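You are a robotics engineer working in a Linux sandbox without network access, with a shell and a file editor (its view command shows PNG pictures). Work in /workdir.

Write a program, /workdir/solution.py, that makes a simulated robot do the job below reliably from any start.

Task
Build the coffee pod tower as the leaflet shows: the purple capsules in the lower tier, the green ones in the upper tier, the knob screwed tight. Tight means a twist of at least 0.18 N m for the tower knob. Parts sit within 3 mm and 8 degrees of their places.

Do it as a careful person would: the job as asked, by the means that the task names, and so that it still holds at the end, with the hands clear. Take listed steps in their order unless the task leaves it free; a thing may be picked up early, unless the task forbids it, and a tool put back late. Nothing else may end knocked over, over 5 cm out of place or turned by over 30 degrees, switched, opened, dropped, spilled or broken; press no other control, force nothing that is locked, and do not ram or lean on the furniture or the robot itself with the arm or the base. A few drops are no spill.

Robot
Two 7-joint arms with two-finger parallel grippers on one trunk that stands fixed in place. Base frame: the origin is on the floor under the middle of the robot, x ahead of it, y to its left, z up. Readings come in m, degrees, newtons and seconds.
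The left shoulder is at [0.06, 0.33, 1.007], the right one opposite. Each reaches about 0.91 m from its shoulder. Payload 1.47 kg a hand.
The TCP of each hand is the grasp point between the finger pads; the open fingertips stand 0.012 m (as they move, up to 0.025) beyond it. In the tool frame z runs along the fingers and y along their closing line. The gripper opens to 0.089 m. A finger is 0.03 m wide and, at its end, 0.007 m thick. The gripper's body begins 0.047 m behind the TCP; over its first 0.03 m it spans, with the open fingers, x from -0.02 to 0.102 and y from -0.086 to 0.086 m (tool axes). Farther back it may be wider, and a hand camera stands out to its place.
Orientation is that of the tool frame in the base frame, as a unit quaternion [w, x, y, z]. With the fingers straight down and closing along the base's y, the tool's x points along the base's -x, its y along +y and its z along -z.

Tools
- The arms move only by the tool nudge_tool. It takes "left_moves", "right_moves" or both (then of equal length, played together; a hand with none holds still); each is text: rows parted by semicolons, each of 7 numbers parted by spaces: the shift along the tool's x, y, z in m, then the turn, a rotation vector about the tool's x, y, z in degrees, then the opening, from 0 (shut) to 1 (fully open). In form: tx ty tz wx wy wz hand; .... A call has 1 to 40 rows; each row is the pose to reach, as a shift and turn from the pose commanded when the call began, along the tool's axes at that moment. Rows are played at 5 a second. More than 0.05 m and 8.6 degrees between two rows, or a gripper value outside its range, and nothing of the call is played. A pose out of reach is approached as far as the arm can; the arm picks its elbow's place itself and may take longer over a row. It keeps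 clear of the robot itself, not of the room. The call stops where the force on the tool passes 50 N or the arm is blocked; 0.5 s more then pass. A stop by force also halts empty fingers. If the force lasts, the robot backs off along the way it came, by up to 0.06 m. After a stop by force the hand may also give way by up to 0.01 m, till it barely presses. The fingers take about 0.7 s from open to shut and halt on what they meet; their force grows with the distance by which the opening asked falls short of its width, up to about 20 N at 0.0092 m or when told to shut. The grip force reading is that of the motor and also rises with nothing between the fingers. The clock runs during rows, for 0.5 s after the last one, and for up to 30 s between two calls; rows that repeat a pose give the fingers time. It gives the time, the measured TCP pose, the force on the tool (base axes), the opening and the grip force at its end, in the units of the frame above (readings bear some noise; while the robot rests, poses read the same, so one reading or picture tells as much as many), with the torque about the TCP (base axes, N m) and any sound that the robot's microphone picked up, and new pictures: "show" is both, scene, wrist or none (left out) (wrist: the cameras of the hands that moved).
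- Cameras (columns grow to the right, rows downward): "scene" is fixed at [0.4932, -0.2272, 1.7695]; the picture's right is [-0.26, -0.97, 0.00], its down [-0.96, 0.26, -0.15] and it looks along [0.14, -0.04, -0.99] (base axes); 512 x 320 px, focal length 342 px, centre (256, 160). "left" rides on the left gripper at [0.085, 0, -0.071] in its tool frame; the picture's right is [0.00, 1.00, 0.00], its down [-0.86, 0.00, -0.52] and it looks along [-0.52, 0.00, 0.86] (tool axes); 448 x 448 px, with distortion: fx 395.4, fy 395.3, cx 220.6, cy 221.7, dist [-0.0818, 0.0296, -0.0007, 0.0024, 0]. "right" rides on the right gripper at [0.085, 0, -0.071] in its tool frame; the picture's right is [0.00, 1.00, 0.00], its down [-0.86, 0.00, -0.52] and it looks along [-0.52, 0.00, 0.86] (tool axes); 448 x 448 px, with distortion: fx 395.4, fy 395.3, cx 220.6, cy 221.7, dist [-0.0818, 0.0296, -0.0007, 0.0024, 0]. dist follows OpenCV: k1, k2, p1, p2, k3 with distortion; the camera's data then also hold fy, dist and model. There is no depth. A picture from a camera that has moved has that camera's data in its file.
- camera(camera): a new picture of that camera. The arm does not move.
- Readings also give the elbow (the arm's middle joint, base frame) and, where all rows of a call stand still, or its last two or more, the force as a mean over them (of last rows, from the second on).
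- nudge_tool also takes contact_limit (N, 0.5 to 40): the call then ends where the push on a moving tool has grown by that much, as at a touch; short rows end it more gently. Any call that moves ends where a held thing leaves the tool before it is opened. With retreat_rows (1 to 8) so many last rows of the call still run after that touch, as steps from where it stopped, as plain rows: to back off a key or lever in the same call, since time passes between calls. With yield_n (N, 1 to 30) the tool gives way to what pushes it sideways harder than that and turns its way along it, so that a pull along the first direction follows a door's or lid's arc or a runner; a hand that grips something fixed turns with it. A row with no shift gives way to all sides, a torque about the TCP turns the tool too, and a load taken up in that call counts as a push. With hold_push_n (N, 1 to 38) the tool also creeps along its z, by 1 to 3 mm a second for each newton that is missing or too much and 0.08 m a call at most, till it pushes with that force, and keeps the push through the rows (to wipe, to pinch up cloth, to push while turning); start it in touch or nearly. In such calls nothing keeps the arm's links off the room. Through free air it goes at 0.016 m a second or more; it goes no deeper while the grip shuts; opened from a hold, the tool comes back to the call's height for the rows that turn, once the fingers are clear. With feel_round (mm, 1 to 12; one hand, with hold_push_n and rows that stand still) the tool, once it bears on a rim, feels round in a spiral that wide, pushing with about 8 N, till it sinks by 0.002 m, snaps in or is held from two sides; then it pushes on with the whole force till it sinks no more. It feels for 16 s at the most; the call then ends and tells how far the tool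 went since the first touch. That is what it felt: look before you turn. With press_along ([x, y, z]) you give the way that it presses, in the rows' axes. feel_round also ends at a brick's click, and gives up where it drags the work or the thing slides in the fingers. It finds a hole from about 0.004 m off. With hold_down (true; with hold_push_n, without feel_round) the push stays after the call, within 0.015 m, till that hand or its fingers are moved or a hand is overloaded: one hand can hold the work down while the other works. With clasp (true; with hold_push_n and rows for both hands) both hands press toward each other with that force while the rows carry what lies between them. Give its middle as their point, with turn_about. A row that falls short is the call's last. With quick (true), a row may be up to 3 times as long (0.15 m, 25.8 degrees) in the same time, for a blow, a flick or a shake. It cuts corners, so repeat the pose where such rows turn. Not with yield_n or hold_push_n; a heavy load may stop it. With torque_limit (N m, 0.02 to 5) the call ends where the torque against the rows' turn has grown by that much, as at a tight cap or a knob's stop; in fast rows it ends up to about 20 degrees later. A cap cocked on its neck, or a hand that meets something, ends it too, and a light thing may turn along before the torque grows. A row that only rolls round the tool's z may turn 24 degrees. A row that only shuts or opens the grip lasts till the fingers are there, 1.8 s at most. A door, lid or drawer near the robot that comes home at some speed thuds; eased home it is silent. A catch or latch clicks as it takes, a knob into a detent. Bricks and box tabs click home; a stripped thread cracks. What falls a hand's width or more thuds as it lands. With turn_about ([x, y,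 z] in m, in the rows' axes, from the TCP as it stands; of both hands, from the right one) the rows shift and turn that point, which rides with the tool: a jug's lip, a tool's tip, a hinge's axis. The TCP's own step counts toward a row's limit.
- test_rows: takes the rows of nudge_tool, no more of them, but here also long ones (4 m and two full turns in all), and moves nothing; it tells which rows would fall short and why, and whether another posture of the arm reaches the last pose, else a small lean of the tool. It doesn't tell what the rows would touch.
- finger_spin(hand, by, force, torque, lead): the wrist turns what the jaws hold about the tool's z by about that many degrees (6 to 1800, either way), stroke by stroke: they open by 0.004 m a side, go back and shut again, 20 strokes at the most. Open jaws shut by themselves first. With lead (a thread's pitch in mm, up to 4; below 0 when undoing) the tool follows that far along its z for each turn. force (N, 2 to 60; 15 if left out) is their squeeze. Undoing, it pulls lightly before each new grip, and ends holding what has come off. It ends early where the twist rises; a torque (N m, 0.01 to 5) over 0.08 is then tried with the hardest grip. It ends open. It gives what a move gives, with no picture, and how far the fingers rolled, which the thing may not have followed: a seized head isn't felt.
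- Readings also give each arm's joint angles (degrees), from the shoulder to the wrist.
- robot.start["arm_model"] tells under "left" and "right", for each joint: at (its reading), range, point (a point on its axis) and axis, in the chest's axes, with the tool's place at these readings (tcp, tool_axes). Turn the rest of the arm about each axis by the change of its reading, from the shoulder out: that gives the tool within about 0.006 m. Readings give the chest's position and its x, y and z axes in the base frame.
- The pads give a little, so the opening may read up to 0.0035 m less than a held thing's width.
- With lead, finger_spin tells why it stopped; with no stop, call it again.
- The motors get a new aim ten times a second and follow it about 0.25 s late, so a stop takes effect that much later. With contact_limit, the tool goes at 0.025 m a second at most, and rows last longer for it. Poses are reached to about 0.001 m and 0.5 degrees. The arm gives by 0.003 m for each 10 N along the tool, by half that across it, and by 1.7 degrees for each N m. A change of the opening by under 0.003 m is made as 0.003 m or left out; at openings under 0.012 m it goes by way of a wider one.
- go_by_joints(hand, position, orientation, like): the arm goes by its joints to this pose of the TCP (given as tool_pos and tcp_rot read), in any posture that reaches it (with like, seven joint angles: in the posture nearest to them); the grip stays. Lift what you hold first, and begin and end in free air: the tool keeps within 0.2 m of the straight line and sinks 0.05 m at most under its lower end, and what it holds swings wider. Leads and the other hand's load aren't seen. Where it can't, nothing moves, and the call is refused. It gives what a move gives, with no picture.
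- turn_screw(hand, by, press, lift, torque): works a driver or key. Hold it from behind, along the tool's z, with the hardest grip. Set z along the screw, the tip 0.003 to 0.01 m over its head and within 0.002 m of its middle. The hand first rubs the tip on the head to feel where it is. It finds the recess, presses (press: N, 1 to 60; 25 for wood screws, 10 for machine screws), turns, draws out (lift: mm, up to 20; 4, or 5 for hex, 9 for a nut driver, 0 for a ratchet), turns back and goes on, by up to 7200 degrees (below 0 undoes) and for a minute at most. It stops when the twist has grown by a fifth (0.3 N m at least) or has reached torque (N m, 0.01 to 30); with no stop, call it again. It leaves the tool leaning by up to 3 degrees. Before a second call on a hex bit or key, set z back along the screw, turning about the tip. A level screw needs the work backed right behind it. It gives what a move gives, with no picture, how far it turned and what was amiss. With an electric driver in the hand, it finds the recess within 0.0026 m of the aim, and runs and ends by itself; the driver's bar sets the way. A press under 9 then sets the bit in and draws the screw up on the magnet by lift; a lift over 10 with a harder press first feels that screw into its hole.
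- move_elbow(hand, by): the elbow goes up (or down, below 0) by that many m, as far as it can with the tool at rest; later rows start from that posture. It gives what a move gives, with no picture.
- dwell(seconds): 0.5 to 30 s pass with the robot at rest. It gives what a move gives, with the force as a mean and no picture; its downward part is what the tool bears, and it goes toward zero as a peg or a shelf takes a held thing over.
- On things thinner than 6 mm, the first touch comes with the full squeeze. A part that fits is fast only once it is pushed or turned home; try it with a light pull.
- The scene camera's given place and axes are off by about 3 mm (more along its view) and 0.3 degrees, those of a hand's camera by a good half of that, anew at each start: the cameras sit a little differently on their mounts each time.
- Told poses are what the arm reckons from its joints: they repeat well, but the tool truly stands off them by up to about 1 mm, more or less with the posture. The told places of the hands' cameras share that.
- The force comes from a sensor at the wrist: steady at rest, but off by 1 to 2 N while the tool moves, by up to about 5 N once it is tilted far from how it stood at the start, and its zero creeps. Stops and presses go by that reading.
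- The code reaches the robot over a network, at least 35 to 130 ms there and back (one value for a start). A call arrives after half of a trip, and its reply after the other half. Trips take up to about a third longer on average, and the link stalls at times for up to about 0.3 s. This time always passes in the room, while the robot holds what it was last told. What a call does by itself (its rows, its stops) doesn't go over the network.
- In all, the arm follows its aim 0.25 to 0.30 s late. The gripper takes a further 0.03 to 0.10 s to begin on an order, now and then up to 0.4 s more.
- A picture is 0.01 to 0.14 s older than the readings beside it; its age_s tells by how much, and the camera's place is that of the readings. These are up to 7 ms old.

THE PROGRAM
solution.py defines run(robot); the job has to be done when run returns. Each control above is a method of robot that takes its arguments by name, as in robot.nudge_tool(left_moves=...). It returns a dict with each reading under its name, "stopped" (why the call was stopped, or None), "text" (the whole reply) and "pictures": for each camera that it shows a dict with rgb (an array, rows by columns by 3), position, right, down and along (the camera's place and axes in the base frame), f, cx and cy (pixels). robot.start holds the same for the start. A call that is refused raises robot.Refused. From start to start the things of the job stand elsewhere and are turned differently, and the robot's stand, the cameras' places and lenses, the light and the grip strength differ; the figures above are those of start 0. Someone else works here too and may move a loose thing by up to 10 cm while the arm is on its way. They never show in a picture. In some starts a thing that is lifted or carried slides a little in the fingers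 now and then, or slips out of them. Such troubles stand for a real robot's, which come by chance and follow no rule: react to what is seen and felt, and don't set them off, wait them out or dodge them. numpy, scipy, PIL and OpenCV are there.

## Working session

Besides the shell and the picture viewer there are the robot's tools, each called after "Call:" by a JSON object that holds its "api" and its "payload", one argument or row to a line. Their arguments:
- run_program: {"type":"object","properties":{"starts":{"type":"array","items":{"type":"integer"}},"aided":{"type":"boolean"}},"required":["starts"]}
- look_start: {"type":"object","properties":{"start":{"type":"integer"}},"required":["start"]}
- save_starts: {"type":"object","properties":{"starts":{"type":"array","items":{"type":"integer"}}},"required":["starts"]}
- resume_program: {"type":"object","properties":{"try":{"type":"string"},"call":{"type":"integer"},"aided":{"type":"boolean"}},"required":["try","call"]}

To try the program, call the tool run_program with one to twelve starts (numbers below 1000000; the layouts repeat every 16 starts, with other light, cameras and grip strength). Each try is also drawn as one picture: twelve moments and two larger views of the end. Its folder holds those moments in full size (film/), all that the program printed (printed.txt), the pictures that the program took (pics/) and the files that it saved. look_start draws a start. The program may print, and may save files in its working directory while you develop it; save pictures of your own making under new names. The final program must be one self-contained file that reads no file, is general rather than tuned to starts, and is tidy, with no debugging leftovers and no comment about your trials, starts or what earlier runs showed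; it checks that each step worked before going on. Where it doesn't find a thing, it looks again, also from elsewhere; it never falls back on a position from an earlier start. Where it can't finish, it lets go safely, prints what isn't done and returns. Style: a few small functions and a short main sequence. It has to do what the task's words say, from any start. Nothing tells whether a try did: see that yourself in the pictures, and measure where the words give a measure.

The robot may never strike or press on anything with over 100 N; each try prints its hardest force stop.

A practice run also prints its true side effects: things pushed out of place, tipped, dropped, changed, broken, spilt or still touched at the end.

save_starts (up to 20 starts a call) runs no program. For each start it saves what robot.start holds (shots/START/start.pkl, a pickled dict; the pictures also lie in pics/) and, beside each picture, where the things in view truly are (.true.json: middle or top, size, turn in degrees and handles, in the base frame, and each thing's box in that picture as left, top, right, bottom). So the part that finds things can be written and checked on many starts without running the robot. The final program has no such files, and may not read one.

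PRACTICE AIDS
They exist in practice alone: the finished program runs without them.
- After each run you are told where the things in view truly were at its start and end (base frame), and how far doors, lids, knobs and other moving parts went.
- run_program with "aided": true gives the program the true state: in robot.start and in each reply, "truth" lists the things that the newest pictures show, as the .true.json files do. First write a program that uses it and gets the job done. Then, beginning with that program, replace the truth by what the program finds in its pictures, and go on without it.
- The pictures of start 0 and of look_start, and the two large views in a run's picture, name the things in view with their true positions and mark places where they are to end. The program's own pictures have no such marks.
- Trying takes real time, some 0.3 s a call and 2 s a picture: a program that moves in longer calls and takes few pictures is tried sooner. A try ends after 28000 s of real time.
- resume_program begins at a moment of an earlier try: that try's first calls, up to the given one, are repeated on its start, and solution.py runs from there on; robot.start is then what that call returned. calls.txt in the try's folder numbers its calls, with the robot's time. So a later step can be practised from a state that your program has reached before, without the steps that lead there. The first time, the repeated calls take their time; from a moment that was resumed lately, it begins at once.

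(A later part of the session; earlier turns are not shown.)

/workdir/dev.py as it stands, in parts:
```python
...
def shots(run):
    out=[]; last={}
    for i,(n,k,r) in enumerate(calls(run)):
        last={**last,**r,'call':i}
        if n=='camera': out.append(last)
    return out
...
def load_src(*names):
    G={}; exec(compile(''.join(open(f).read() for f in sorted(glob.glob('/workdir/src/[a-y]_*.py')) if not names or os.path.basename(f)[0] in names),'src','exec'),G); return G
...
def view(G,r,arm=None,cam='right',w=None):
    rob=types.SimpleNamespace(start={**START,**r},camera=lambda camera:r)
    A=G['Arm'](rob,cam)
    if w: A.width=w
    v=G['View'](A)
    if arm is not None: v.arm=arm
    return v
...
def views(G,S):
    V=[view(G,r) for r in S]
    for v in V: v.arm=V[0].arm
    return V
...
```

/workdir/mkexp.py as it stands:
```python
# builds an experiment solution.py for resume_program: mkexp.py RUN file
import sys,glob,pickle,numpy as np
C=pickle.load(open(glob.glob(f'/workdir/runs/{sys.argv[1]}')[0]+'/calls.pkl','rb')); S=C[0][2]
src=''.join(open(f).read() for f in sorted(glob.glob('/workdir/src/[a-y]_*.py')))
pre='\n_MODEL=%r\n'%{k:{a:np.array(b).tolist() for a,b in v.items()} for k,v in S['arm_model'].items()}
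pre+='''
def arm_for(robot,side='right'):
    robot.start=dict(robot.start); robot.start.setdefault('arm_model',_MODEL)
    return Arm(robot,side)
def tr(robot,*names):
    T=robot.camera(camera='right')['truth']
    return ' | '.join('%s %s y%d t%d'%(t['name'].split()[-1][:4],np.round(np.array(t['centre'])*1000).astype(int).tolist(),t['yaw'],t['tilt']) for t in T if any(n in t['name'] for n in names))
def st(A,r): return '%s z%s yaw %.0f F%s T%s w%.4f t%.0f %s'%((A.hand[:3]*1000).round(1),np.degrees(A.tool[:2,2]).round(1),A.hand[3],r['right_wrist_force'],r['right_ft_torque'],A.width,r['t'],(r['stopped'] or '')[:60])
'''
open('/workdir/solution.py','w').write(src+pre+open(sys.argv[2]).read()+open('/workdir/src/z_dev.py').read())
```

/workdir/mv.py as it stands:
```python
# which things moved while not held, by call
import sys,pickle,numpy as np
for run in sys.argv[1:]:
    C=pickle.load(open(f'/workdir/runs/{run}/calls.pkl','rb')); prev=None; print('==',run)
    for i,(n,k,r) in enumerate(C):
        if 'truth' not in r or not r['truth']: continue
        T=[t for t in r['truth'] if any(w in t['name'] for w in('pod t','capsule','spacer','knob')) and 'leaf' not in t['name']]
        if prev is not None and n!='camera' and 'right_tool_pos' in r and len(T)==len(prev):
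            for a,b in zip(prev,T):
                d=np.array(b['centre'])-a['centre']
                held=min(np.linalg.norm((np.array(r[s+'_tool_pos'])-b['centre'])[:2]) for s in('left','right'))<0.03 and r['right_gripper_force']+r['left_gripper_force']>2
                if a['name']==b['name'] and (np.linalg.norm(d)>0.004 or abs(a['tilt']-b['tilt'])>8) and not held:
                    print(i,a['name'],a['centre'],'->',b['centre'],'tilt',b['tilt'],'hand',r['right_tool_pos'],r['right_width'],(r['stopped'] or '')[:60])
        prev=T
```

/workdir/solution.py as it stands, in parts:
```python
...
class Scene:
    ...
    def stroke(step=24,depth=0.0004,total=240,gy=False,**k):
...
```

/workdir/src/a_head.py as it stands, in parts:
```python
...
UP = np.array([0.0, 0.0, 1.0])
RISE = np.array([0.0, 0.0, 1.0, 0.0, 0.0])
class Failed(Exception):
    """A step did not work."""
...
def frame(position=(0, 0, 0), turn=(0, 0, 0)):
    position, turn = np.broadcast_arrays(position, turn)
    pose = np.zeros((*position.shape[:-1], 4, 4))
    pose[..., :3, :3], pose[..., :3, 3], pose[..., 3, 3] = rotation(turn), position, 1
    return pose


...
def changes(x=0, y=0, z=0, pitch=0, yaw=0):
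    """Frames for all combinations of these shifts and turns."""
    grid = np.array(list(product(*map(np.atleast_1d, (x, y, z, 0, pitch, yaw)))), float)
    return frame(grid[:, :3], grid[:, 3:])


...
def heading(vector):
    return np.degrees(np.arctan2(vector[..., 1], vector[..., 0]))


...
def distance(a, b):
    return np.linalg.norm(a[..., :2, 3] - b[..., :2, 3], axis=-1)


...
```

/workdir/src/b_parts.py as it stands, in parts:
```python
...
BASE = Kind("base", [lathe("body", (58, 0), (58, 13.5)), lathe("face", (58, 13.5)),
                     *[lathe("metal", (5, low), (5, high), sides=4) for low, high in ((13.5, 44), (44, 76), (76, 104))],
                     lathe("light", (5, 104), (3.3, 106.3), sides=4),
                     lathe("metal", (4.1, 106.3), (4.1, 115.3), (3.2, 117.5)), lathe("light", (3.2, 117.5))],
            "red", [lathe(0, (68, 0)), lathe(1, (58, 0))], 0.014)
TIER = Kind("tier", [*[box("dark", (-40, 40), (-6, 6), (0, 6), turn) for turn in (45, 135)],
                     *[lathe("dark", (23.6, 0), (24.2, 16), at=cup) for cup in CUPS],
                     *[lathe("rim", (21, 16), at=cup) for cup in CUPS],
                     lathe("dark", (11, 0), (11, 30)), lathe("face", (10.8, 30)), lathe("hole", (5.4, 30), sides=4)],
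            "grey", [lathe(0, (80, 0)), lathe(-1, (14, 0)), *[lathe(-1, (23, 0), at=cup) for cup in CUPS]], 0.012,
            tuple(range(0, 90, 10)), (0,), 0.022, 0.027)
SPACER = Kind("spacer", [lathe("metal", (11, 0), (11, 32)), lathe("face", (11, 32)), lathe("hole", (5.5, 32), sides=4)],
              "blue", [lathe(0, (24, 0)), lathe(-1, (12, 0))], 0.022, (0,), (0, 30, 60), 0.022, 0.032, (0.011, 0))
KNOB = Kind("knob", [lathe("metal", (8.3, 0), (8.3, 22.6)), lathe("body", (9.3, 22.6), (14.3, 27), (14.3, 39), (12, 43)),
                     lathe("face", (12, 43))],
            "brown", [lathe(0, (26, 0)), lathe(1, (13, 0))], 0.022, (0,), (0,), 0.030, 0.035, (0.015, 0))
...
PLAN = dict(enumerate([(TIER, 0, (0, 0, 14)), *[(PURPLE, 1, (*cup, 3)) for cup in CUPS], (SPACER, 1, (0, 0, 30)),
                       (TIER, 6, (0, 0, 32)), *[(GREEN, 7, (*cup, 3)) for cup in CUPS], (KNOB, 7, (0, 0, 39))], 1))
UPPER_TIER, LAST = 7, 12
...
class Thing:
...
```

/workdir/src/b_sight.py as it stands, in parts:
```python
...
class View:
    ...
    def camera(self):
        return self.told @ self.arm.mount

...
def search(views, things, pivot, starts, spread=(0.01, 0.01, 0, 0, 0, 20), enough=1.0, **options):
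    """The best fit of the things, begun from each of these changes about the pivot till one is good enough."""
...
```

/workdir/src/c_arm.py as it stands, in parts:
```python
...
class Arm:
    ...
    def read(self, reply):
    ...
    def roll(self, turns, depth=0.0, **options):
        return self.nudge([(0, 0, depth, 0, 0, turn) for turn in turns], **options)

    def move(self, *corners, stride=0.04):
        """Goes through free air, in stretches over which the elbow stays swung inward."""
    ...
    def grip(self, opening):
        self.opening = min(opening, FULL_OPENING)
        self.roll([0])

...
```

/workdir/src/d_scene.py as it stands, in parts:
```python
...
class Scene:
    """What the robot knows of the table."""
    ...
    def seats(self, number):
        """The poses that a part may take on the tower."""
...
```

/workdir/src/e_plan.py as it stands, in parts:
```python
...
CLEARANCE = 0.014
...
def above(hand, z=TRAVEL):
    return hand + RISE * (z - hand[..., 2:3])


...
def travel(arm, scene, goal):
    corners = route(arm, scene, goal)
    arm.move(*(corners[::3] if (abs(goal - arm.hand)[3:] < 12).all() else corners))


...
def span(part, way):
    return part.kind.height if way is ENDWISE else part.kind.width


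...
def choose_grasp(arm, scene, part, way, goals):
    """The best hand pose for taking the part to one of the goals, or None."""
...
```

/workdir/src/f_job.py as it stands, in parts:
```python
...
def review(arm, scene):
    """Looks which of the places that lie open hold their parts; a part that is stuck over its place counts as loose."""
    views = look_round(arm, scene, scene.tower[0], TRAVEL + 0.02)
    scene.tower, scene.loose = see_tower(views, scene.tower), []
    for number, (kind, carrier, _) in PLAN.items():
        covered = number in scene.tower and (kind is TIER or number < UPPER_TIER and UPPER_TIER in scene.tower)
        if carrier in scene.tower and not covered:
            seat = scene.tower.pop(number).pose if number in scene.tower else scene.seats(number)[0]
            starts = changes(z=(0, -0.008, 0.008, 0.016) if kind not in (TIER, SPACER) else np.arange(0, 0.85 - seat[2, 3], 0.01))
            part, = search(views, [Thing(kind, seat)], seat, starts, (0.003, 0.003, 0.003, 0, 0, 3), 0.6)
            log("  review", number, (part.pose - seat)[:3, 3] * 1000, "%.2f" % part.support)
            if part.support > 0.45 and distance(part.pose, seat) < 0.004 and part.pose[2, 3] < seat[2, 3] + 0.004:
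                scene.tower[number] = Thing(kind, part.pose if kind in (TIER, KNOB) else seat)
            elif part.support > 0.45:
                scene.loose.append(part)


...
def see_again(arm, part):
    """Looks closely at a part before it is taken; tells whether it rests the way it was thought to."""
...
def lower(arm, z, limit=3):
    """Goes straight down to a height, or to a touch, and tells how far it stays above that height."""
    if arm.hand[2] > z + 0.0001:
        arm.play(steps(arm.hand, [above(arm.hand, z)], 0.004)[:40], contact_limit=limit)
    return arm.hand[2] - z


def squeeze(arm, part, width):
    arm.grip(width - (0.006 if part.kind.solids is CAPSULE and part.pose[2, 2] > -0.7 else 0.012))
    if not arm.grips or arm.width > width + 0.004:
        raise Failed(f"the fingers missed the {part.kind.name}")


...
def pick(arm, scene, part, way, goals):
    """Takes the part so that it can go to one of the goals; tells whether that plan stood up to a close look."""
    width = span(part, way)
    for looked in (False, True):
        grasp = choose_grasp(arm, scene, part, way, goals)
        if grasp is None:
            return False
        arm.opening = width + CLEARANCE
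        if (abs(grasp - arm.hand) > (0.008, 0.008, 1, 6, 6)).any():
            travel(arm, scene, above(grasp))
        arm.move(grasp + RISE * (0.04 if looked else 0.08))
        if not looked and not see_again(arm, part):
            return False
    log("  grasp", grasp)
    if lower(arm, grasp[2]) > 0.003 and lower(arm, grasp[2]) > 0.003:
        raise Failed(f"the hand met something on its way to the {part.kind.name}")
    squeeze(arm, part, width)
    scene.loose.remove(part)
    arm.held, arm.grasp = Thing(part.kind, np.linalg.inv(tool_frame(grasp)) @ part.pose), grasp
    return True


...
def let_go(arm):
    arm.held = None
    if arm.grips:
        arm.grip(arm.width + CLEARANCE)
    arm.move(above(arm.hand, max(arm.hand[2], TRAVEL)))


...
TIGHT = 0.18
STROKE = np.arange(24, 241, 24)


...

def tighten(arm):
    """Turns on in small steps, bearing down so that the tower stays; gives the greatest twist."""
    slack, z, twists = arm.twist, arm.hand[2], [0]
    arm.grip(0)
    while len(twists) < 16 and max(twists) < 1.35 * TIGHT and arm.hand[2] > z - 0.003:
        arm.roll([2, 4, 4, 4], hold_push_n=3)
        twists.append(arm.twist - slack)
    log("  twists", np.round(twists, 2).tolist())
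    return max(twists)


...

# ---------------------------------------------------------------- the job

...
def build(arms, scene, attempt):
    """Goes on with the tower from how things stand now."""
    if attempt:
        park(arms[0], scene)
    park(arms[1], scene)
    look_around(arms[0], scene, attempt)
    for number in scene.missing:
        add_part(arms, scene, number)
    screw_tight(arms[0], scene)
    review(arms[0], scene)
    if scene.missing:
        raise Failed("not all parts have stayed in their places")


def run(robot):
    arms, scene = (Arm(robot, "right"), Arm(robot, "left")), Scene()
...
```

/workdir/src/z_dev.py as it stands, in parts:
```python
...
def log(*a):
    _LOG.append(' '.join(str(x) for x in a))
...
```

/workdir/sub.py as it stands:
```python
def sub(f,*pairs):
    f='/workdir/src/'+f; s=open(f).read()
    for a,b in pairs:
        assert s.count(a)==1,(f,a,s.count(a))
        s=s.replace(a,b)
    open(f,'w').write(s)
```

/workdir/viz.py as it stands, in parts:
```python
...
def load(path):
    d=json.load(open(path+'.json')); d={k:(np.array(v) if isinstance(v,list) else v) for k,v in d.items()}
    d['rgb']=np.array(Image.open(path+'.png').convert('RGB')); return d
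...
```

```bash
cd /workdir; python3 - <<'E'
s=open('mv.py').read()
s=s.replace("        if 'truth' not in r or not r['truth']: continue\n","        if 'truth' not in r or not r['truth']: continue\n        if 'torque_limit' in k: break\n").replace("np.linalg.norm(d)>0.004","np.linalg.norm(d)>0.006")
s=s.replace("'hand',r['right_tool_pos']","'hand',ph,'->',r['right_tool_pos']").replace("        prev=T","        prev=T; ph=r.get('right_tool_pos',ph)").replace("prev=None;","prev=ph=None;")
open('mv.py','w').write(s)
E
python3 mv.py 018_start{0,1,3,4,6,8} 013_start7 | cut -c1-200 | head -30; python3 lg.py '018_start[34]' | grep -v review | cut -c1-210 | head -50
```

```text
== 018_start0
== 018_start1
== 018_start3
210 tower knob [0.504, -0.065, 0.755] -> [0.509, -0.07, 0.755] tilt 90 hand [0.4948, -0.0765, 0.7703] -> [0.4948, -0.0766, 0.7703] 0.0433 
== 018_start4
68 purple coffee capsule [0.454, -0.191, 0.762] -> [0.42, -0.254, 0.762] tilt 0 hand [0.4535, -0.1932, 0.8731] -> [0.4536, -0.192, 0.8343] 0.0637 
== 018_start6
== 018_start8
87 purple coffee capsule [0.323, -0.263, 0.762] -> [0.366, -0.303, 0.762] tilt 0 hand [0.3259, -0.2624, 0.8742] -> [0.3281, -0.2626, 0.8323] 0.0635 
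== 013_start7
84 purple coffee capsule [0.385, -0.41, 0.762] -> [0.442, -0.458, 0.762] tilt 0 hand [0.3875, -0.4104, 0.94] -> [0.3871, -0.41, 0.8341] 0.0641 
85 purple coffee capsule [0.442, -0.458, 0.762] -> [0.448, -0.464, 0.762] tilt 0 hand [0.3871, -0.41, 0.8341] -> [0.3869, -0.4111, 0.7936] 0.0641 
170 pod tier [0.615, -0.089, 0.755] -> [0.617, -0.139, 0.755] tilt 0 hand [0.6161, -0.0877, 0.7822] -> [0.6235, -0.2005, 0.9398] 0.0093 stopped in row 8 (right hand): the held thing left the tool;
213 purple coffee capsule [0.59, -0.257, 0.779] -> [0.583, -0.257, 0.779] tilt 0 hand [0.6295, -0.2913, 0.8854] -> [0.6262, -0.2874, 0.8584] 0.0215 stopped in row 5 (right hand): it sank and bears aga
213 purple coffee capsule [0.664, -0.254, 0.779] -> [0.657, -0.247, 0.779] tilt 0 hand [0.6295, -0.2913, 0.8854] -> [0.6262, -0.2874, 0.8584] 0.0215 stopped in row 5 (right hand): it sank and bears ag
213 purple coffee capsule [0.667, -0.329, 0.779] -> [0.667, -0.321, 0.779] tilt 0 hand [0.6295, -0.2913, 0.8854] -> [0.6262, -0.2874, 0.8584] 0.0215 stopped in row 5 (right hand): it sank and bears ag
334 purple coffee capsule [0.583, -0.256, 0.779] -> [0.587, -0.247, 0.779] tilt 0 hand [0.6237, -0.2889, 0.903] -> [0.6245, -0.2845, 0.9014] 0.0444 
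334 purple coffee capsule [0.59, -0.329, 0.779] -> [0.586, -0.321, 0.779] tilt 0 hand [0.6237, -0.2889, 0.903] -> [0.6245, -0.2845, 0.9014] 0.0444 
334 green coffee capsule [0.583, -0.255, 0.841] -> [0.587, -0.247, 0.841] tilt 0 hand [0.6237, -0.2889, 0.903] -> [0.6245, -0.2845, 0.9014] 0.0444 
334 green coffee capsule [0.59, -0.328, 0.841] -> [0.586, -0.32, 0.841] tilt 0 hand [0.6237, -0.2889, 0.903] -> [0.6245, -0.2845, 0.9014] 0.0444 
336 pod tower base [0.624, -0.284, 0.798] -> [0.63, -0.286, 0.798] tilt 0 hand [0.6241, -0.2888, 0.9034] -> [0.6258, -0.2844, 0.9013] 0.0444 the twist at the wrist rose to the torque asked for
336 pod tier [0.624, -0.284, 0.831] -> [0.63, -0.286, 0.831] tilt 0 hand [0.6241, -0.2888, 0.9034] -> [0.6258, -0.2844, 0.9013] 0.0444 the twist at the wrist rose to the torque asked for
336 purple coffee capsule [0.587, -0.247, 0.779] -> [0.681, -0.271, 0.779] tilt 0 hand [0.6241, -0.2888, 0.9034] -> [0.6258, -0.2844, 0.9013] 0.0444 the twist at the wrist rose to the torque asked for
336 purple coffee capsule [0.661, -0.248, 0.779] -> [0.645, -0.337, 0.779] tilt 0 hand [0.6241, -0.2888, 0.9034] -> [0.6258, -0.2844, 0.9013] 0.0444 the twist at the wrist rose to the torque asked for
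336 purple coffee capsule [0.661, -0.322, 0.779] -> [0.579, -0.302, 0.779] tilt 0 hand [0.6241, -0.2888, 0.9034] -> [0.6258, -0.2844, 0.9013] 0.0444 the twist at the wrist rose to the torque asked for
336 purple coffee capsule [0.586, -0.321, 0.779] -> [0.615, -0.235, 0.779] tilt 0 hand [0.6241, -0.2888, 0.9034] -> [0.6258, -0.2844, 0.9013] 0.0444 the twist at the wrist rose to the torque asked for
336 pod tier [0.624, -0.284, 0.769] -> [0.63, -0.286, 0.769] tilt 0 hand [0.6241, -0.2888, 0.9034] -> [0.6258, -0.2844, 0.9013] 0.0444 the twist at the wrist rose to the torque asked for
336 green coffee capsule [0.662, -0.248, 0.841] -> [0.644, -0.336, 0.841] tilt 0 hand [0.6241, -0.2888, 0.9034] -> [0.6258, -0.2844, 0.9013] 0.0444 the twist at the wrist rose to the torque asked for
336 green coffee capsule [0.587, -0.247, 0.841] -> [0.68, -0.272, 0.841] tilt 0 hand [0.6241, -0.2888, 0.9034] -> [0.6258, -0.2844, 0.9013] 0.0444 the twist at the wrist rose to the torque asked for
336 green coffee capsule [0.586, -0.32, 0.841] -> [0.615, -0.236, 0.841] tilt 0 hand [0.6241, -0.2888, 0.9034] -> [0.6258, -0.2844, 0.9013] 0.0444 the twist at the wrist rose to the torque asked for
== 018_start3
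  base [ 0.7047 -0.1925  0.74  ] 3.4926393155566977 0.7696826932641141 mount [ 0.3998  0.2806 -4.0175] [np.float64(0.79), np.float64(0.8), np.float64(
  stock -0.462 [('lea', 863, -226, 1, 0.83), ('lab', 609, 164, 1, 0.67), ('tie', 689, -373, 1, 0.72), ('tie', 712, -27, 1, 0.68), ('pur', 513, 76, 1, 
#36 tie L(-1,-0 0.73) g55/40 H(0.3,-0.6,-1.2 r0,0 0.75) T(-0.0,-0.5,-0 0.91) p63/40 d3.4 T(0.2,0.3,1 0.78) V(0.0,-0.0,0 0.74)
#51 pur L(-0,-1 0.93) g50/10 H(-0.1,-0.7,0.8 r0,1 0.82) T(-0.7,0.1,-0 0.79) p43/10 d0.7 T(0.4,0.3,-0 0.78) V(0.2,0.1,-0 0.92)
#66 pur L(0,-0 0.89) g-19/0 H(0.4,0.4,1.4 r0,-1 0.88) T(0.4,0.1,0 0.79) p-24/0 d0.8 T(0.1,0.0,-0 0.78) V(0.2,0.0,-1 0.89)
#81 pur L(0,0 0.91) g5/0 H(-0.2,-0.5,0.3 r0,-0 0.84) T(-0.1,-0.3,-0 0.79) p64/0 d0.5 T(0.1,-0.0,0 0.78) V(0.1,0.0,-1 0.90)
#95 pur L(1,-1 0.91) g55/-10 H(-0.5,-0.7,1.0 r0,1 0.81) T(0.2,0.2,0 0.84) p133/-10 d0.7 T(-0.3,-0.1,0 0.82) V(-0.3,0.1,1 0.88)
#110 spa L(0,-0 0.74) g72/-20 H(0.6,-1.0,-0.2 r1,4 0.86) T(-0.1,0.1,-0 0.81) p90/-21 d59.1 d0.3 T(0.3,0.0,0 0.82) V(-0.2,-0.1,2 0.77)
#126 tie L(-0,-0 0.75) g89/-10 H(-0.7,-0.9,0.7 r1,0 0.63) T(0.1,-0.1,-0 0.77) p93/-11 d1.0 T(-0.1,-0.2,-0 0.70) V(-0.0,-0.1,-0 0.66)
#139 gre L(-0,-0 0.92) g32/10 H(0.5,-0.5,1.1 r0,-1 0.83) T(-0.3,0.4,-0 0.60) p24/10 d0.3 T(-1.0,-1.0,-0 0.62) V(0.1,-0.1,-0 0.87)
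#154 gre L(-0,-0 0.88) g-20/0 H(-0.5,0.2,0.7 r-0,-0 0.84) T(0.6,0.6,0 0.73) p-16/0 d-0.0 T(1.0,0.1,-0 0.69) V(-0.1,-0.1,0 0.89)
#167 gre L(1,-0 0.88) g81/-20 H(0.8,-0.4,0.9 r0,0 0.79) T(-0.5,-0.3,-0 0.61) p73/-20 d0.2 T(0.3,0.2,0 0.73) V(0.2,0.4,0 0.84)
#186 gre L(0,-1 0.88) g93/-10 H(-0.4,-0.8,0.1 r0,-1 0.82) T(0.5,-0.2,-0 0.72) p134/-10 d0.2 T(-0.9,0.4,0 0.71) V(-0.3,0.3,-0 0.88)
#199 kno L(-2,3 0.65) g36/0 p50/0 L(4,-2 0.59) g46/45 H(-0.9,-0.4,-1.1 r-3,-2 0.65) p62/-42 L(-1,1 0.77) g61/0 H(-0.2,-0.3,0.9 r0,1 0.88) T(0.1,-0.4,0 0.71) p72/0 d-0.4
  turned [  0.7047  -0.1936   0.9035 -60.9252   0.0988] -0.19999999999999998
  pulled [  0.7039  -0.1933   0.9037 -60.9247   0.2382] -2.3 T(-1.5,-0.2,-2 0.69) V(0.7,-1.5,-1 0.81)
#247 scr
  twists [0.0, 0.06, 0.06, 0.09, 0.09, 0.11, 0.17, 0.18, 0.16, 0.22, 0.23, 0.25] T(-0.3,-0.6,23 0.56)
real time 723.4852674007416
== 018_start4
  base [ 0.6936 -0.1825  0.74  ] 9.143257349486582 0.7317047142152279 mount [ 0.4837  2.4486 -1.0889] [np.float64(0.78), np.float64(0.78), np.float64(
  stock -0.464 [('lea', 817, -135, 1, 0.74), ('lab', 560, 163, 1, 0.6), ('tie', 663, -366, 1, 0.63), ('tie', 610, 4, 1, 0.61), ('pur', 482, 103, 1, 0.
#38 tie L(-1,1 0.65) g-93/40 H(0.1,0.0,-1.7 r0,0 0.74) T(-0.5,0.7,0 0.95) p-60/40 d87.8 d-0.9 T(0.4,-0.0,0 0.74) V(0.1,-0.1,-0 0.71)
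#60 pur L(-0,0 0.90) g-57/0 #70 !the fingers missed the purple capsule T(0.5,-0.9,-0 0.71)
  stock -0.464 [('lea', 816, -136, 1, 0.84), ('lab', 560, 163, 1, 0.56), ('tie', 610, 4, 1, 0.63), ('pur', 482, 103, 1, 0.74), ('pur', 421, -256, 1, 0
#107 pur L(-0,1 0.88) g-13/0 H(0.4,0.3,-0.0 r0,-1 0.86) T(-0.1,0.3,0 0.75) p-19/0 d0.3 T(0.1,-0.1,0 0.65) V(1.0,-0.6,-0 0.88)
#121 pur L(-1,1 0.87) g-44/-10 H(0.2,-0.6,0.4 r0,2 0.82) T(-0.0,0.2,0 0.70) p-102/-10 d0.4 T(0.2,0.3,0 0.71) V(0.1,0.2,0 0.86)
#135 pur L(-1,1 0.89) g106/-10 H(-0.2,0.5,-0.2 r0,-1 0.80) T(-0.1,-1.0,-0 0.75) p110/-10 d0.5 T(-0.0,0.2,0 0.76) V(0.1,-0.1,0 0.87)
#154 pur L(-0,-0 0.91) g47/10 H(0.2,0.8,-0.4 r0,1 0.83) T(-0.2,-0.1,0 0.70) p48/10 d0.7 T(0.0,-0.0,-0 0.70) V(-0.3,-0.5,0 0.90)
#167 spa L(-1,0 0.80) g50/0 H(2.1,1.0,-2.0 r1,-2 0.87) T(-0.1,-0.4,0 0.69) p61/-1 d57.3 d-1.4 T(0.1,0.5,-0 0.71) V(-0.3,0.1,-1 0.75)
#183 tie L(-0,-0 0.82) g96/0 H(0.4,0.3,0.1 r-0,-0 0.69) T(-0.0,-0.6,0 0.54) p99/0 d27.0 d0.5 T(-0.3,-0.5,0 0.63) V(-0.0,0.1,0 0.62)
#198 gre L(-1,0 0.86) g-42/-10 H(-0.5,-0.5,1.8 r-2,-1 0.56) T(0.0,0.9,0 0.74) p-129/-8 d-0.1 T(0.4,-0.2,-0 0.70) V(0.2,0.3,-0 0.86)
#215 gre L(-0,0 0.93) g-134/20 H(-0.7,0.7,0.1 r1,-0 0.87) T(-0.8,0.5,0 0.81) p-19/19 d-0.6 T(-0.1,0.8,-0 0.71) V(0.0,0.1,-0 0.91)
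#229 gre L(0,1 0.86) g41/-20 H(1.2,1.0,0.5 r-0,0 0.74) T(0.6,-0.2,-0 0.50) p79/-20 d-0.4 T(0.3,-0.8,-0 0.63) V(0.5,0.6,-1 0.82)
#245 gre L(-0,0 0.84) g85/-10 H(0.6,-0.1,0.7 r0,-0 0.78) T(0.4,-0.0,-0 0.67) p138/-10 d0.3 T(0.0,0.1,0 0.71) V(-0.1,-0.0,-1 0.85)
#258 kno L(1,3 0.68) g-36/60 H(0.5,0.6,0.6 r-1,-1 0.65) p-38/-29 L(-0,-1 0.83) g-40/0 H(-0.0,0.2,0.9 r0,0 0.82) T(-0.9,0.4,-0 0.65) p73/0 d-0.3
  turned [  0.6935  -0.1832   0.9031 -59.7456  -0.0423] -0.29999999999999993
  pulled [  0.6938  -0.1819   0.9033 -59.5893   0.0569] -4.3999999999999995 T(0.8,1.0,1 0.62) V(0.2,-1.6,-1 0.80)
#306 scr
  twists [0.0, 0.0, 0.02, 0.04, 0.05, 0.07, 0.07, 0.04, 0.01, -0.03, 0.06, 0.1, 0.12, 0.16, 0.19, 0.17] T(1.3,-1.8,-2 0.62)
real time 786.9231204986572
```

```bash
cd /workdir; cat dev.py lib2.py
```

```text
import pickle,glob,os,numpy as np,cv2
from PIL import Image
np.set_printoptions(precision=4,suppress=True,linewidth=200)
def calls(run):
    run=glob.glob(f'/workdir/runs/{run}*')[0] if not os.path.isdir(run) else run
    C=pickle.load(open(run+'/calls.pkl','rb'))
    files={c:sorted(glob.glob(f'{run}/pics/*_{c}.png')) for c in ('left','right','scene')}
    for i,(n,k,r) in enumerate(C):
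        for cam,p in r['pictures'].items():
            p['rgb']=np.array(Image.open(files[cam].pop(0)).convert('RGB'))
    return C
def shots(run):
    out=[]; last={}
    for i,(n,k,r) in enumerate(calls(run)):
        last={**last,**r,'call':i}
        if n=='camera': out.append(last)
    return out
def truth(replies):
    out=[]
    for r in replies:
        for t in r.get('truth',[]):
            if not any(o['name']==t['name'] and o['centre']==t['centre'] for o in out): out.append(t)
    return out
def sheet(ims,name,cols):
    h=max(i.shape[0] for i in ims); w=max(i.shape[1] for i in ims)
    W=np.zeros((h*((len(ims)+cols-1)//cols),w*cols,3),np.uint8)
    for k,i in enumerate(ims):
        if i.ndim==2: i=np.dstack([i]*3)
        W[k//cols*h:k//cols*h+i.shape[0],k%cols*w:k%cols*w+i.shape[1]]=i
    Image.fromarray(W).save('/workdir/v/'+name)
def load_src(*names):
    G={}; exec(compile(''.join(open(f).read() for f in sorted(glob.glob('/workdir/src/[a-y]_*.py')) if not names or os.path.basename(f)[0] in names),'src','exec'),G); return G
RUNS=['011_start2','011_start4']+[f'012_start{s}' for s in (0,5,6,7,9,13,15)]
import types
def view(G,r,arm=None,cam='right',w=None):
    rob=types.SimpleNamespace(start={**START,**r},camera=lambda camera:r)
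    A=G['Arm'](rob,cam)
    if w: A.width=w
    v=G['View'](A)
    if arm is not None: v.arm=arm
    return v
START=pickle.load(open('/workdir/shots/0/start.pkl','rb'))
def views(G,S):
    V=[view(G,r) for r in S]
    for v in V: v.arm=V[0].arm
    return V
NAMES={'base':'BASE','tier':'TIER','purple':'PURPLE','green':'GREEN','spacer':'SPACER','knob':'KNOB','tower leaflet':'LEAFLET','feeder':'FEEDER'}
def overlay(G,v,things,size=400,pad=12,gamma=1):
    P,N,St=G['outline'](v,[s for t in things for s in t.solids]); uv=v.project(P)
    allp=v.project(np.vstack([c for t in things for _,c in t.solids])).clip(0,448)
    m=(allp.min(0)+allp.max(0))/2; h=(allp.max(0)-allp.min(0)).max()/2+pad; S=size/2/h
    im=cv2.warpAffine((255*(v.rgb.clip(0,255)/255)**gamma).astype(np.uint8),np.array([[S,0,(h-m[0])*S],[0,S,(h-m[1])*S]]),(size,size),flags=cv2.INTER_CUBIC)
    if len(P):
        off,w=G['find_edges'](v,uv,N,St,3)
        for p,o,ww in zip((uv-m+h)*S,off,w): cv2.circle(im,tuple(np.round(p*16).astype(int)),20,(0,255,0) if abs(o)<1.2 and ww>0.5 else (255,0,0),-1,cv2.LINE_AA,4)
    return im
def calibrated(G,run):
    S=shots(run); V=views(G,S); T=truth(S); Thing,fit,BASE,frame,UP=(G[k] for k in('Thing','fit','BASE','frame','UP'))
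    b=Thing(BASE,G['candidates'](V[:6],BASE)[0][1]); ms=(0.002,0.002,0.002,0.2,0.2,0.2)
    b=fit(V,[b],(0.01,0.01,0,0,0,0),mount_spread=ms)[0]
    b=max([fit(V[6:],[Thing(BASE,b.pose@frame(turn=UP*a))],(0.001,0.001,0,0,0,10),reaches=(3,3,2,2))[0] for a in range(0,90,15)],key=lambda t:t.support)
    return V,T,fit(V,[b],(0.01,0.01,0,0,0,5),reaches=(3,3,2,2),mount_spread=ms)[0]
from dev import *
import pickle,os,re
def calib(G,run):
    """views of a full run with the calibrated mount"""
    S=shots(run); V=views(G,S)
    f=f'/workdir/v/{run}.mount.pkl'
    if os.path.exists(f): V[0].arm.mount,base=pickle.load(open(f,'rb'))
    else:
        Thing,fit,BASE,frame,UP=(G[k] for k in('Thing','fit','BASE','frame','UP'))
        W=V[:10]
        b=Thing(BASE,G['candidates'](W[:6],BASE)[0][1]); ms=(0.002,0.002,0.002,0.2,0.2,0.2)
        b=fit(W[:6],[b],(0.01,0.01,0,0,0,0),mount_spread=ms)[0]
        b=fit(W,[b],(0.01,0.01,0,0,0,0),mount_spread=ms)[0]
        b=max([fit(W[6:],[Thing(BASE,b.pose@frame(turn=UP*a))],(0.001,0.001,0,0,0,10),reaches=(3,3,2,2))[0] for a in range(0,90,15)],key=lambda t:t.support)
        base=fit(W,[b],(0.01,0.01,0,0,0,5),reaches=(3,3,2,2),mount_spread=ms)[0].pose
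        pickle.dump((V[0].arm.mount,base),open(f,'wb'))
    return S,V,base
def true_things(G,r,name):
    return [t for t in r['truth'] if name in t['name']]
R13=[f'013_start{s}' for s in (0,2,5,6,7,9)]
```

```bash
cd /workdir; cat > lib2.py <<'E'
from dev import *
import pickle,os,re
def calib(G,run):
    """views of a full run with the calibrated mount"""
    S=shots(run); V=views(G,S)
    f=f'/workdir/v/{run}.mount.pkl'
    if os.path.exists(f): V[0].arm.mount,base=pickle.load(open(f,'rb'))
    else:
        lr=G['look_round']; G['look_round']=lambda *a:V[6:10]; sc=G['Scene']()
        G['find_base'](V[0].arm,sc,V[:6]); G['look_round']=lr; base=sc.tower[0].pose
        pickle.dump((V[0].arm.mount,base),open(f,'wb'))
    return S,V,base
def true_things(G,r,name):
    return [t for t in r['truth'] if name in t['name']]
def true_tower(G,r,upto=12):
    b=true_things(G,r,'tower base')[0]; sc=G['Scene']()
    sc.tower={0:G['Thing'](G['BASE'],G['frame']((*b['centre'][:2],0.74),(0,0,b['yaw'])))}
    for n in range(1,upto+1): sc.tower[n]=G['Thing'](G['PLAN'][n][0],sc.seats(n)[0])
    return sc
R13=[f'013_start{s}' for s in (0,2,5,6,7,9)]
R18=[f'018_start{s}' for s in (0,1,3,4,6,8)]
E
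cat > t.py <<'E'
from lib2 import *
G=load_src(); G['log']=lambda *a:None
for run in R18:
    S,V,base=calib(G,run); sc=true_tower(G,S[-1]); W=V[-4:]
    tower=G['see_tower'](W,sc.tower); seat=tower[12].pose; out=[]
    for z in (0,-0.004,-0.008,0.008):
        p,=G['search'](W,[G['Thing'](G['KNOB'],seat)],seat,G['changes'](z=z),(0.003,0.003,0.003,0,0,3),0.6)
        out.append('%.1f/%.2f'%((p.pose[2,3]-tower[7].pose[2,3])*1000,p.support))
    print(run,out)
E
OMP_NUM_THREADS=1 python3 t.py
```

```text
018_start0 ['33.0/0.50', '30.0/0.75', '30.0/0.75', '47.1/0.33']
018_start1 ['36.4/0.33', '30.3/0.78', '30.3/0.77', '47.5/0.28']
018_start3 ['30.6/0.78', '30.6/0.78', '30.6/0.78', '47.5/0.29']
018_start4 ['30.8/0.77', '30.7/0.77', '30.7/0.77', '45.4/0.27']Traceback (most recent call last):
  File "/workdir/t.py", line 4, in <module>
    S,V,base=calib(G,run); sc=true_tower(G,S[-1]); W=V[-4:]
             ~~~~~^^^^^^^
  File "/workdir/lib2.py", line 5, in calib
    S=shots(run); V=views(G,S)
                    ~~~~~^^^^^
  File "/workdir/dev.py", line 44, in views
    V=[view(G,r) for r in S]
       ~~~~^^^^^
  File "/workdir/dev.py", line 39, in view
    v=G['View'](A)
  File "src", line 248, in __init__
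KeyError: 'right'
```

```bash
cd /workdir; python3 - <<'E'
import re
s=open('dev.py').read()
s=s.replace("    V=[view(G,r) for r in S]\n    for v in V: v.arm=V[0].arm\n","    V=[view(G,r,cam=next(iter(r['pictures']))) for r in S]\n    for v in V:\n        if v.arm.side=='right': v.arm=V[0].arm\n")
open('dev.py','w').write(s)
s=open('src/f_job.py').read()
a=s.index('def tighten(arm):'); b=s.index('# ---------------------------------------------------------------- the job')
s=s[:a]+'''def stroke(arm, start, knob, turns, twist, **options):
    """Turns the knob, bearing down so that the tower stays, and rolls back open; tells whether that twist was met."""
    squeeze(arm, knob, KNOB.width)
    stopped = arm.roll([0, 0, *turns], hold_push_n=3, torque_limit=twist, **options)
    arm.grip(KNOB.width + CLEARANCE)
    arm.roll(np.linspace(0, arm.hand[3] - start[3], 12), arm.hand[2] - start[2])
    return "torque" in (stopped or "")


def screw_tight(arm, scene):
    """Runs the knob down to its seat in long strokes, then tightens it in slow ones."""
    log("STEP screw")
    knob, axis = scene.tower[LAST], scene.tower[UPPER_TIER].pose[:3, 3]
    start = np.array([*axis + 0.087 * UP, heading(axis - arm.shoulder) + 110, 0])
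    arm.opening = KNOB.width + CLEARANCE
    travel(arm, scene, above(start))
    arm.move(above(start))
    if lower(arm, start[2]) > 0.003:
        raise Failed("the hand met something on its way to the knob")
    if not any(stroke(arm, start, knob, range(24, 241, 24), 0.08, yield_n=1) for _ in range(16)):
        raise Failed("the knob does not come to its seat")
    if not any(stroke(arm, start, knob, range(2, 61, 2), margin * TIGHT) for margin in (1.5, 1.35, 1.2, 1.1)):
        raise Failed("the knob does not get tight")
    let_go(arm)


'''+s[b:]
s=s.replace("STROKE = np.arange(24, 241, 24)\n","")
open('src/f_job.py','w').write(s)
from sub import sub
sub('f_job.py',
("""    width = span(part, way)
    for looked in (False, True):
        grasp = choose_grasp(arm, scene, part, way, goals)
        if grasp is None:
            return False
        arm.opening = width + CLEARANCE
        if (abs(grasp - arm.hand) > (0.008, 0.008, 1, 6, 6)).any():
            travel(arm, scene, above(grasp))
        arm.move(grasp + RISE * (0.04 if looked else 0.08))
        if not looked and not see_again(arm, part):
            return False
""","""    width, before = span(part, way), frame()
    while True:
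        grasp = choose_grasp(arm, scene, part, way, goals)
        if grasp is None:
            return False
        arm.opening = width + CLEARANCE
        if (abs(grasp - arm.hand) > (0.008, 0.008, 1, 6, 6)).any():
            travel(arm, scene, above(grasp))
        arm.move(grasp + 0.045 * RISE)
        if distance(part.pose, before) < 0.004:
            break
        before = part.pose
        if not see_again(arm, part):
            return False
"""),
("""            starts = changes(z=(0, -0.008, 0.008, 0.016) if kind not in (TIER, SPACER) else np.arange(0, 0.85 - seat[2, 3], 0.01))
            part, = search(views, [Thing(kind, seat)], seat, starts, (0.003, 0.003, 0.003, 0, 0, 3), 0.6)
""","""            starts = changes(z=np.r_[0, -0.008, -0.004, np.arange(0.006, 0.87 - seat[2, 3], 0.007)])
            part, = search(views, [Thing(kind, seat)], seat, starts, (0.003, 0.003, 0.003, 0, 0, 3), 0.65)
"""),
("""    if scene.missing:
        raise Failed("not all parts have stayed in their places")
""","""    if scene.missing:
        raise Failed("not all parts have stayed in their places")
    if scene.tower[LAST].pose[2, 3] > scene.tower[UPPER_TIER].pose[2, 3] + TIER.height + 0.003:
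        raise Failed("the knob is not down on the upper tier")
"""))
E
cat > x1.py <<'E'
def run(robot):
    A=arm_for(robot); T={}
    for t in robot.camera(camera='right')['truth']: T[t['name']]=t
    b=T['pod tower base']; sc=Scene(); sc.wall=-0.46
    sc.tower={0:Thing(BASE,frame((b['centre'][0]+0.001,b['centre'][1]-0.001,0.74),(0,0,b['yaw'])))}
    for n in PLAN: sc.tower[n]=Thing(PLAN[n][0],sc.seats(n)[0])
    orig=A.read
    def rd(r):
        orig(r); T={t['name']:t for t in r['truth']}; b,k=T['pod tower base'],T['tower knob']
        if r['right_gripper_force']>5 and A.joints[6]>-124: print('t%.0f b%d/%d rel %d F%.1f,%.1f z%.1f tilt %.1f j7 %.0f e%.1f %s'%(r['t'],b['yaw'],b['tilt'],(k['yaw']-b['yaw'])%360,np.hypot(*r['right_wrist_force'][:2]),A.push,A.hand[2]*1000,np.degrees(np.hypot(*A.tool[:2,2])),A.joints[6],1000*np.hypot(*(A.hand[:2]-b['centre'][:2])),(r['stopped'] or '')[28:50]))
        return r
    A.read=rd
    screw_tight(A,sc)
E
python3 mkexp.py 018_start3 x1.py; grep -n -B2 -A6 "STEP screw" runs/018_start0/log.txt | cut -c1-60
```

```text
386-  tower shift [-1.3675 -1.7384] -1.7 0.46
387-  seated [ 0.0541 -2.1926] -0.6 0.78
388:STEP screw
389-#266 nudge 21 t 461.4 [0.698, -0.2835, 0.9396] [-151, -4
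390-#267 move_ right -0.014 t 462.5 [0.6981, -0.2837, 0.9396
391-#268 nudge 5 t 464.1 [0.7182, -0.2825, 0.9402] [-152, -4
392-#269 nudge 10 3 t 466.8 [0.7183, -0.2822, 0.9017] [-151,
393-#270 nudge 2 t 467.8 [0.7181, -0.2828, 0.9024] [-150, -5
394-#271 nudge 1 t 468.8 [0.7176, -0.283, 0.9026] [-150, -50
```

Call:
{"api": "resume_program", "payload": {
  "try": "018_start3",
  "call": 252,
  "aided": true
}}

```text
start 3: the program ran to its end; ended at 538 s after 46 calls; force stops 0; side effects: none; picture: runs/022_start3/film.png
truly, at the start (base frame, m): pod tower base middle [0.705, -0.193, 0.799], turned -87.0 degrees; pod tier middle [0.712, -0.027, 0.755], turned -95.0 degrees; purple coffee capsule middle [0.514, 0.076, 0.762], turned -22.0 degrees; purple coffee capsule middle [0.439, -0.123, 0.762], turned -26.0 degrees; purple coffee capsule middle [0.566, -0.094, 0.762], turned 64.0 degrees; purple coffee capsule middle [0.399, -0.316, 0.762], turned -40.0 degrees; pod tier middle [0.689, -0.373, 0.755], turned -91.0 degrees; green coffee capsule middle [0.432, -0.43, 0.762], turned 40.0 degrees; green coffee capsule middle [0.416, 0.055, 0.762], turned -56.0 degrees; green coffee capsule middle [0.544, -0.182, 0.762], turned -154.0 degrees; green coffee capsule middle [0.44, -0.032, 0.762], turned -64.0 degrees; spacer sleeve middle [0.537, -0.422, 0.756], turned 73.0 degrees; tower knob middle [0.486, -0.345, 0.755], turned 37.0 degrees; label middle [0.611, 0.165, 0.815], turned -90.0 degrees; label feeder middle [0.646, 0.165, 0.777], turned -90.0 degrees; mailer right inner wall middle [0.553, 0.282, 0.741], turned to 0.0 degrees (shut 90.0, open 0.0)
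truly, at the end (base frame, m): pod tower base middle [0.704, -0.194, 0.798], turned -89.0 degrees; pod tier middle [0.704, -0.194, 0.769], turned -88.0 degrees; purple coffee capsule middle [0.668, -0.232, 0.779], turned 34.0 degrees; purple coffee capsule middle [0.667, -0.157, 0.779], turned -34.0 degrees; purple coffee capsule middle [0.74, -0.156, 0.779], turned 54.0 degrees; purple coffee capsule middle [0.742, -0.23, 0.779], turned 35.0 degrees; pod tier middle [0.704, -0.194, 0.831], turned -89.0 degrees; green coffee capsule middle [0.668, -0.231, 0.841], turned 28.0 degrees; green coffee capsule middle [0.741, -0.23, 0.841], turned -17.0 degrees; green coffee capsule middle [0.741, -0.156, 0.841], turned -165.0 degrees; green coffee capsule middle [0.666, -0.157, 0.841], turned -61.0 degrees; spacer sleeve middle [0.704, -0.194, 0.8], turned 94.0 degrees; tower knob middle [0.704, -0.194, 0.867], turned 40.0 degrees; pod tower leaflet middle [0.954, -0.203, 0.873], turned -78.0 degrees; mailer right front ear middle [0.453, 0.365, 0.741], turned to -0.0 degrees (shut 90.0, open 0.0); mailer front wall middle [0.452, 0.495, 0.741], turned to 0.0 degrees (shut 90.0, open 0.0)
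truly, parts that move: mailer right inner wall turns from 90 (shut) to 0 (open) degrees: 0 at the start, 0 to 0 on the way, 0 at the end; mailer right front ear turns from 90 (shut) to 0 (open) degrees: -0 at the start, -0 to -0 on the way, -0 at the end; mailer front wall turns from 90 (shut) to 0 (open) degrees: 0 at the start, 0 to 0 on the way, 0 at the end
t447 b-89/0 rel 138 F0.9,1.6 z902.5 tilt 0.2 j7 105 e0.8 
t456 b-89/0 rel 257 F2.6,3.2 z902.2 tilt 0.4 j7 105 e0.3 
t466 b-89/0 rel 17 F0.4,3.2 z902.3 tilt 0.0 j7 104 e0.4 
t475 b-89/0 rel 137 F1.3,3.0 z902.4 tilt 0.3 j7 104 e0.0 
t485 b-89/0 rel 257 F1.2,2.9 z902.2 tilt 0.3 j7 103 e0.2 
t495 b-89/0 rel 17 F0.7,3.1 z902.7 tilt 0.4 j7 104 e0.2 
t503 b-89/0 rel 138 F3.0,1.9 z902.1 tilt 1.1 j7 104 e0.0 
t512 b-89/0 rel 257 F2.1,3.8 z902.0 tilt 0.5 j7 103 e0.5 
t520 b-89/0 rel 145 F1.1,0.9 z903.5 tilt 0.9 j7 -23 e0.1 ): the torque grew by 
t532 b-89/0 rel 129 F0.8,1.5 z903.0 tilt 0.9 j7 -107 e0.5 d): the torque grew by
```

```bash
cd /workdir; python3 - <<'E'
from sub import sub
sub('f_job.py',("range(2, 61, 2), margin * TIGHT) for margin in (1.5, 1.35, 1.2, 1.1))","range(2, 41, 2), margin * TIGHT) for margin in (2, 1.6, 1.4, 1.2))"))
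E
python3 mkexp.py 018_start3 x1.py
```

```text
(no output)
```

Call:
{"api": "resume_program", "payload": {
  "try": "018_start3",
  "call": 252,
  "aided": true
}}

```text
start 3: the program ran to its end; ended at 537 s after 46 calls; force stops 0; side effects: none; picture: runs/023_start3/film.png
truly, at the start (base frame, m): pod tower base middle [0.705, -0.193, 0.799], turned -87.0 degrees; pod tier middle [0.712, -0.027, 0.755], turned -95.0 degrees; purple coffee capsule middle [0.514, 0.076, 0.762], turned -22.0 degrees; purple coffee capsule middle [0.439, -0.123, 0.762], turned -26.0 degrees; purple coffee capsule middle [0.566, -0.094, 0.762], turned 64.0 degrees; purple coffee capsule middle [0.399, -0.316, 0.762], turned -40.0 degrees; pod tier middle [0.689, -0.373, 0.755], turned -91.0 degrees; green coffee capsule middle [0.432, -0.43, 0.762], turned 40.0 degrees; green coffee capsule middle [0.416, 0.055, 0.762], turned -56.0 degrees; green coffee capsule middle [0.544, -0.182, 0.762], turned -154.0 degrees; green coffee capsule middle [0.44, -0.032, 0.762], turned -64.0 degrees; spacer sleeve middle [0.537, -0.422, 0.756], turned 73.0 degrees; tower knob middle [0.486, -0.345, 0.755], turned 37.0 degrees; label middle [0.611, 0.165, 0.815], turned -90.0 degrees; label feeder middle [0.646, 0.165, 0.777], turned -90.0 degrees; mailer right inner wall middle [0.553, 0.282, 0.741], turned to 0.0 degrees (shut 90.0, open 0.0)
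truly, at the end (base frame, m): pod tower base middle [0.704, -0.194, 0.798], turned -90.0 degrees; pod tier middle [0.704, -0.193, 0.769], turned -89.0 degrees; purple coffee capsule middle [0.669, -0.231, 0.779], turned 34.0 degrees; purple coffee capsule middle [0.667, -0.157, 0.779], turned -35.0 degrees; purple coffee capsule middle [0.741, -0.155, 0.779], turned 54.0 degrees; purple coffee capsule middle [0.742, -0.23, 0.779], turned 35.0 degrees; pod tier middle [0.704, -0.193, 0.831], turned -90.0 degrees; green coffee capsule middle [0.668, -0.23, 0.841], turned 28.0 degrees; green coffee capsule middle [0.742, -0.229, 0.841], turned -17.0 degrees; green coffee capsule middle [0.741, -0.156, 0.841], turned -166.0 degrees; green coffee capsule middle [0.667, -0.156, 0.841], turned -62.0 degrees; spacer sleeve middle [0.704, -0.194, 0.8], turned 94.0 degrees; tower knob middle [0.704, -0.194, 0.867], turned 34.0 degrees; pod tower leaflet middle [0.954, -0.203, 0.873], turned -78.0 degrees; mailer right front ear middle [0.453, 0.365, 0.741], turned to -0.0 degrees (shut 90.0, open 0.0); mailer front wall middle [0.452, 0.495, 0.741], turned to 0.0 degrees (shut 90.0, open 0.0)
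truly, parts that move: mailer right inner wall turns from 90 (shut) to 0 (open) degrees: 0 at the start, 0 to 0 on the way, 0 at the end; mailer right front ear turns from 90 (shut) to 0 (open) degrees: -0 at the start, -0 to -0 on the way, -0 at the end; mailer front wall turns from 90 (shut) to 0 (open) degrees: 0 at the start, 0 to 0 on the way, 0 at the end
t447 b-89/0 rel 138 F0.8,1.2 z902.2 tilt 0.1 j7 105 e1.1 
t457 b-89/0 rel 257 F0.9,3.5 z901.3 tilt 0.3 j7 104 e0.2 
t466 b-89/0 rel 17 F3.1,2.5 z901.9 tilt 0.5 j7 104 e0.3 
t475 b-89/0 rel 137 F1.0,3.1 z901.7 tilt 0.5 j7 104 e0.1 
t484 b-89/0 rel 257 F3.1,1.9 z902.2 tilt 1.0 j7 104 e0.2 
t493 b-89/0 rel 17 F0.8,3.0 z902.3 tilt 0.7 j7 104 e0.5 
t501 b-89/0 rel 137 F1.5,3.3 z903.0 tilt 0.4 j7 103 e0.4 
t510 b-89/0 rel 257 F1.9,3.0 z902.7 tilt 0.5 j7 103 e0.4 
t518 b-89/0 rel 147 F1.6,1.2 z903.3 tilt 0.6 j7 -21 e0.1 ): the torque grew by 
t530 b-90/0 rel 124 F1.3,1.4 z902.5 tilt 0.5 j7 -98 e0.1 d): the torque grew by
```

Call:
{"api": "resume_program", "payload": {
  "try": "018_start0",
  "call": 313,
  "aided": true
}}

```text
start 0: the program ran to its end; ended at 584 s after 18 calls; force stops 0; side effects: none; picture: runs/024_start0/film.png
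truly, at the start (base frame, m): pod tower base middle [0.72, -0.282, 0.799], turned -94.0 degrees; pod tier middle [0.796, -0.11, 0.755], turned 0.0 degrees; purple coffee capsule middle [0.491, -0.078, 0.762], turned 42.0 degrees; purple coffee capsule middle [0.623, -0.043, 0.762], turned -92.0 degrees; purple coffee capsule middle [0.535, -0.287, 0.762], turned -79.0 degrees; purple coffee capsule middle [0.512, -0.507, 0.762], turned 110.0 degrees; pod tier middle [0.79, -0.462, 0.755], turned -99.0 degrees; green coffee capsule middle [0.482, -0.431, 0.762], turned -173.0 degrees; green coffee capsule middle [0.46, -0.185, 0.762], turned -18.0 degrees; green coffee capsule middle [0.641, -0.459, 0.762], turned 140.0 degrees; green coffee capsule middle [0.593, -0.129, 0.762], turned 164.0 degrees; spacer sleeve middle [0.607, -0.211, 0.756], turned -52.0 degrees; tower knob middle [0.6, -0.358, 0.755], turned 150.0 degrees; label middle [0.66, 0.065, 0.815], turned -90.0 degrees; label feeder middle [0.696, 0.065, 0.777], turned -90.0 degrees; mailer right inner wall middle [0.603, 0.182, 0.741], turned to 0.0 degrees (shut 90.0, open 0.0)
truly, at the end (base frame, m): pod tower base middle [0.717, -0.282, 0.798], turned -134.0 degrees; pod tier middle [0.717, -0.282, 0.769], turned -44.0 degrees; purple coffee capsule middle [0.666, -0.284, 0.779], turned 0.0 degrees; purple coffee capsule middle [0.717, -0.23, 0.779], turned 142.0 degrees; purple coffee capsule middle [0.768, -0.281, 0.779], turned -129.0 degrees; purple coffee capsule middle [0.717, -0.335, 0.779], turned 102.0 degrees; pod tier middle [0.717, -0.282, 0.831], turned -134.0 degrees; green coffee capsule middle [0.769, -0.279, 0.841], turned 146.0 degrees; green coffee capsule middle [0.719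, -0.333, 0.841], turned -5.0 degrees; green coffee capsule middle [0.717, -0.23, 0.841], turned 100.0 degrees; green coffee capsule middle [0.666, -0.282, 0.841], turned 119.0 degrees; spacer sleeve middle [0.717, -0.282, 0.8], turned -134.0 degrees; tower knob middle [0.717, -0.282, 0.867], turned 171.0 degrees; pod tower leaflet middle [1.012, -0.257, 0.873], turned -92.0 degrees; mailer front wall middle [0.502, 0.395, 0.741], turned to 0.0 degrees (shut 90.0, open 0.0); mailer left front ear middle [0.503, 0.525, 0.741], turned to -0.0 degrees (shut 90.0, open 0.0)
truly, parts that move: mailer right inner wall turns from 90 (shut) to 0 (open) degrees: 0 at the start, 0 to 0 on the way, 0 at the end; mailer front wall turns from 90 (shut) to 0 (open) degrees: 0 at the start, 0 to 0 on the way, 0 at the end; mailer left front ear turns from 90 (shut) to 0 (open) degrees: -0 at the start, -0 to -0 on the way, -0 at the end
t558 b-133/0 rel 329 F3.4,0.7 z902.7 tilt 0.2 j7 -124 e1.6 
t560 b-133/0 rel 323 F0.8,0.1 z902.5 tilt 0.3 j7 -119 e1.4 ): the torque grew by 
t572 b-133/0 rel 304 F1.2,3.2 z901.7 tilt 0.4 j7 -87 e2.1 
t579 b-134/0 rel 305 F0.2,0.8 z903.6 tilt 0.4 j7 -123 e2.5 ): the torque grew by
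```

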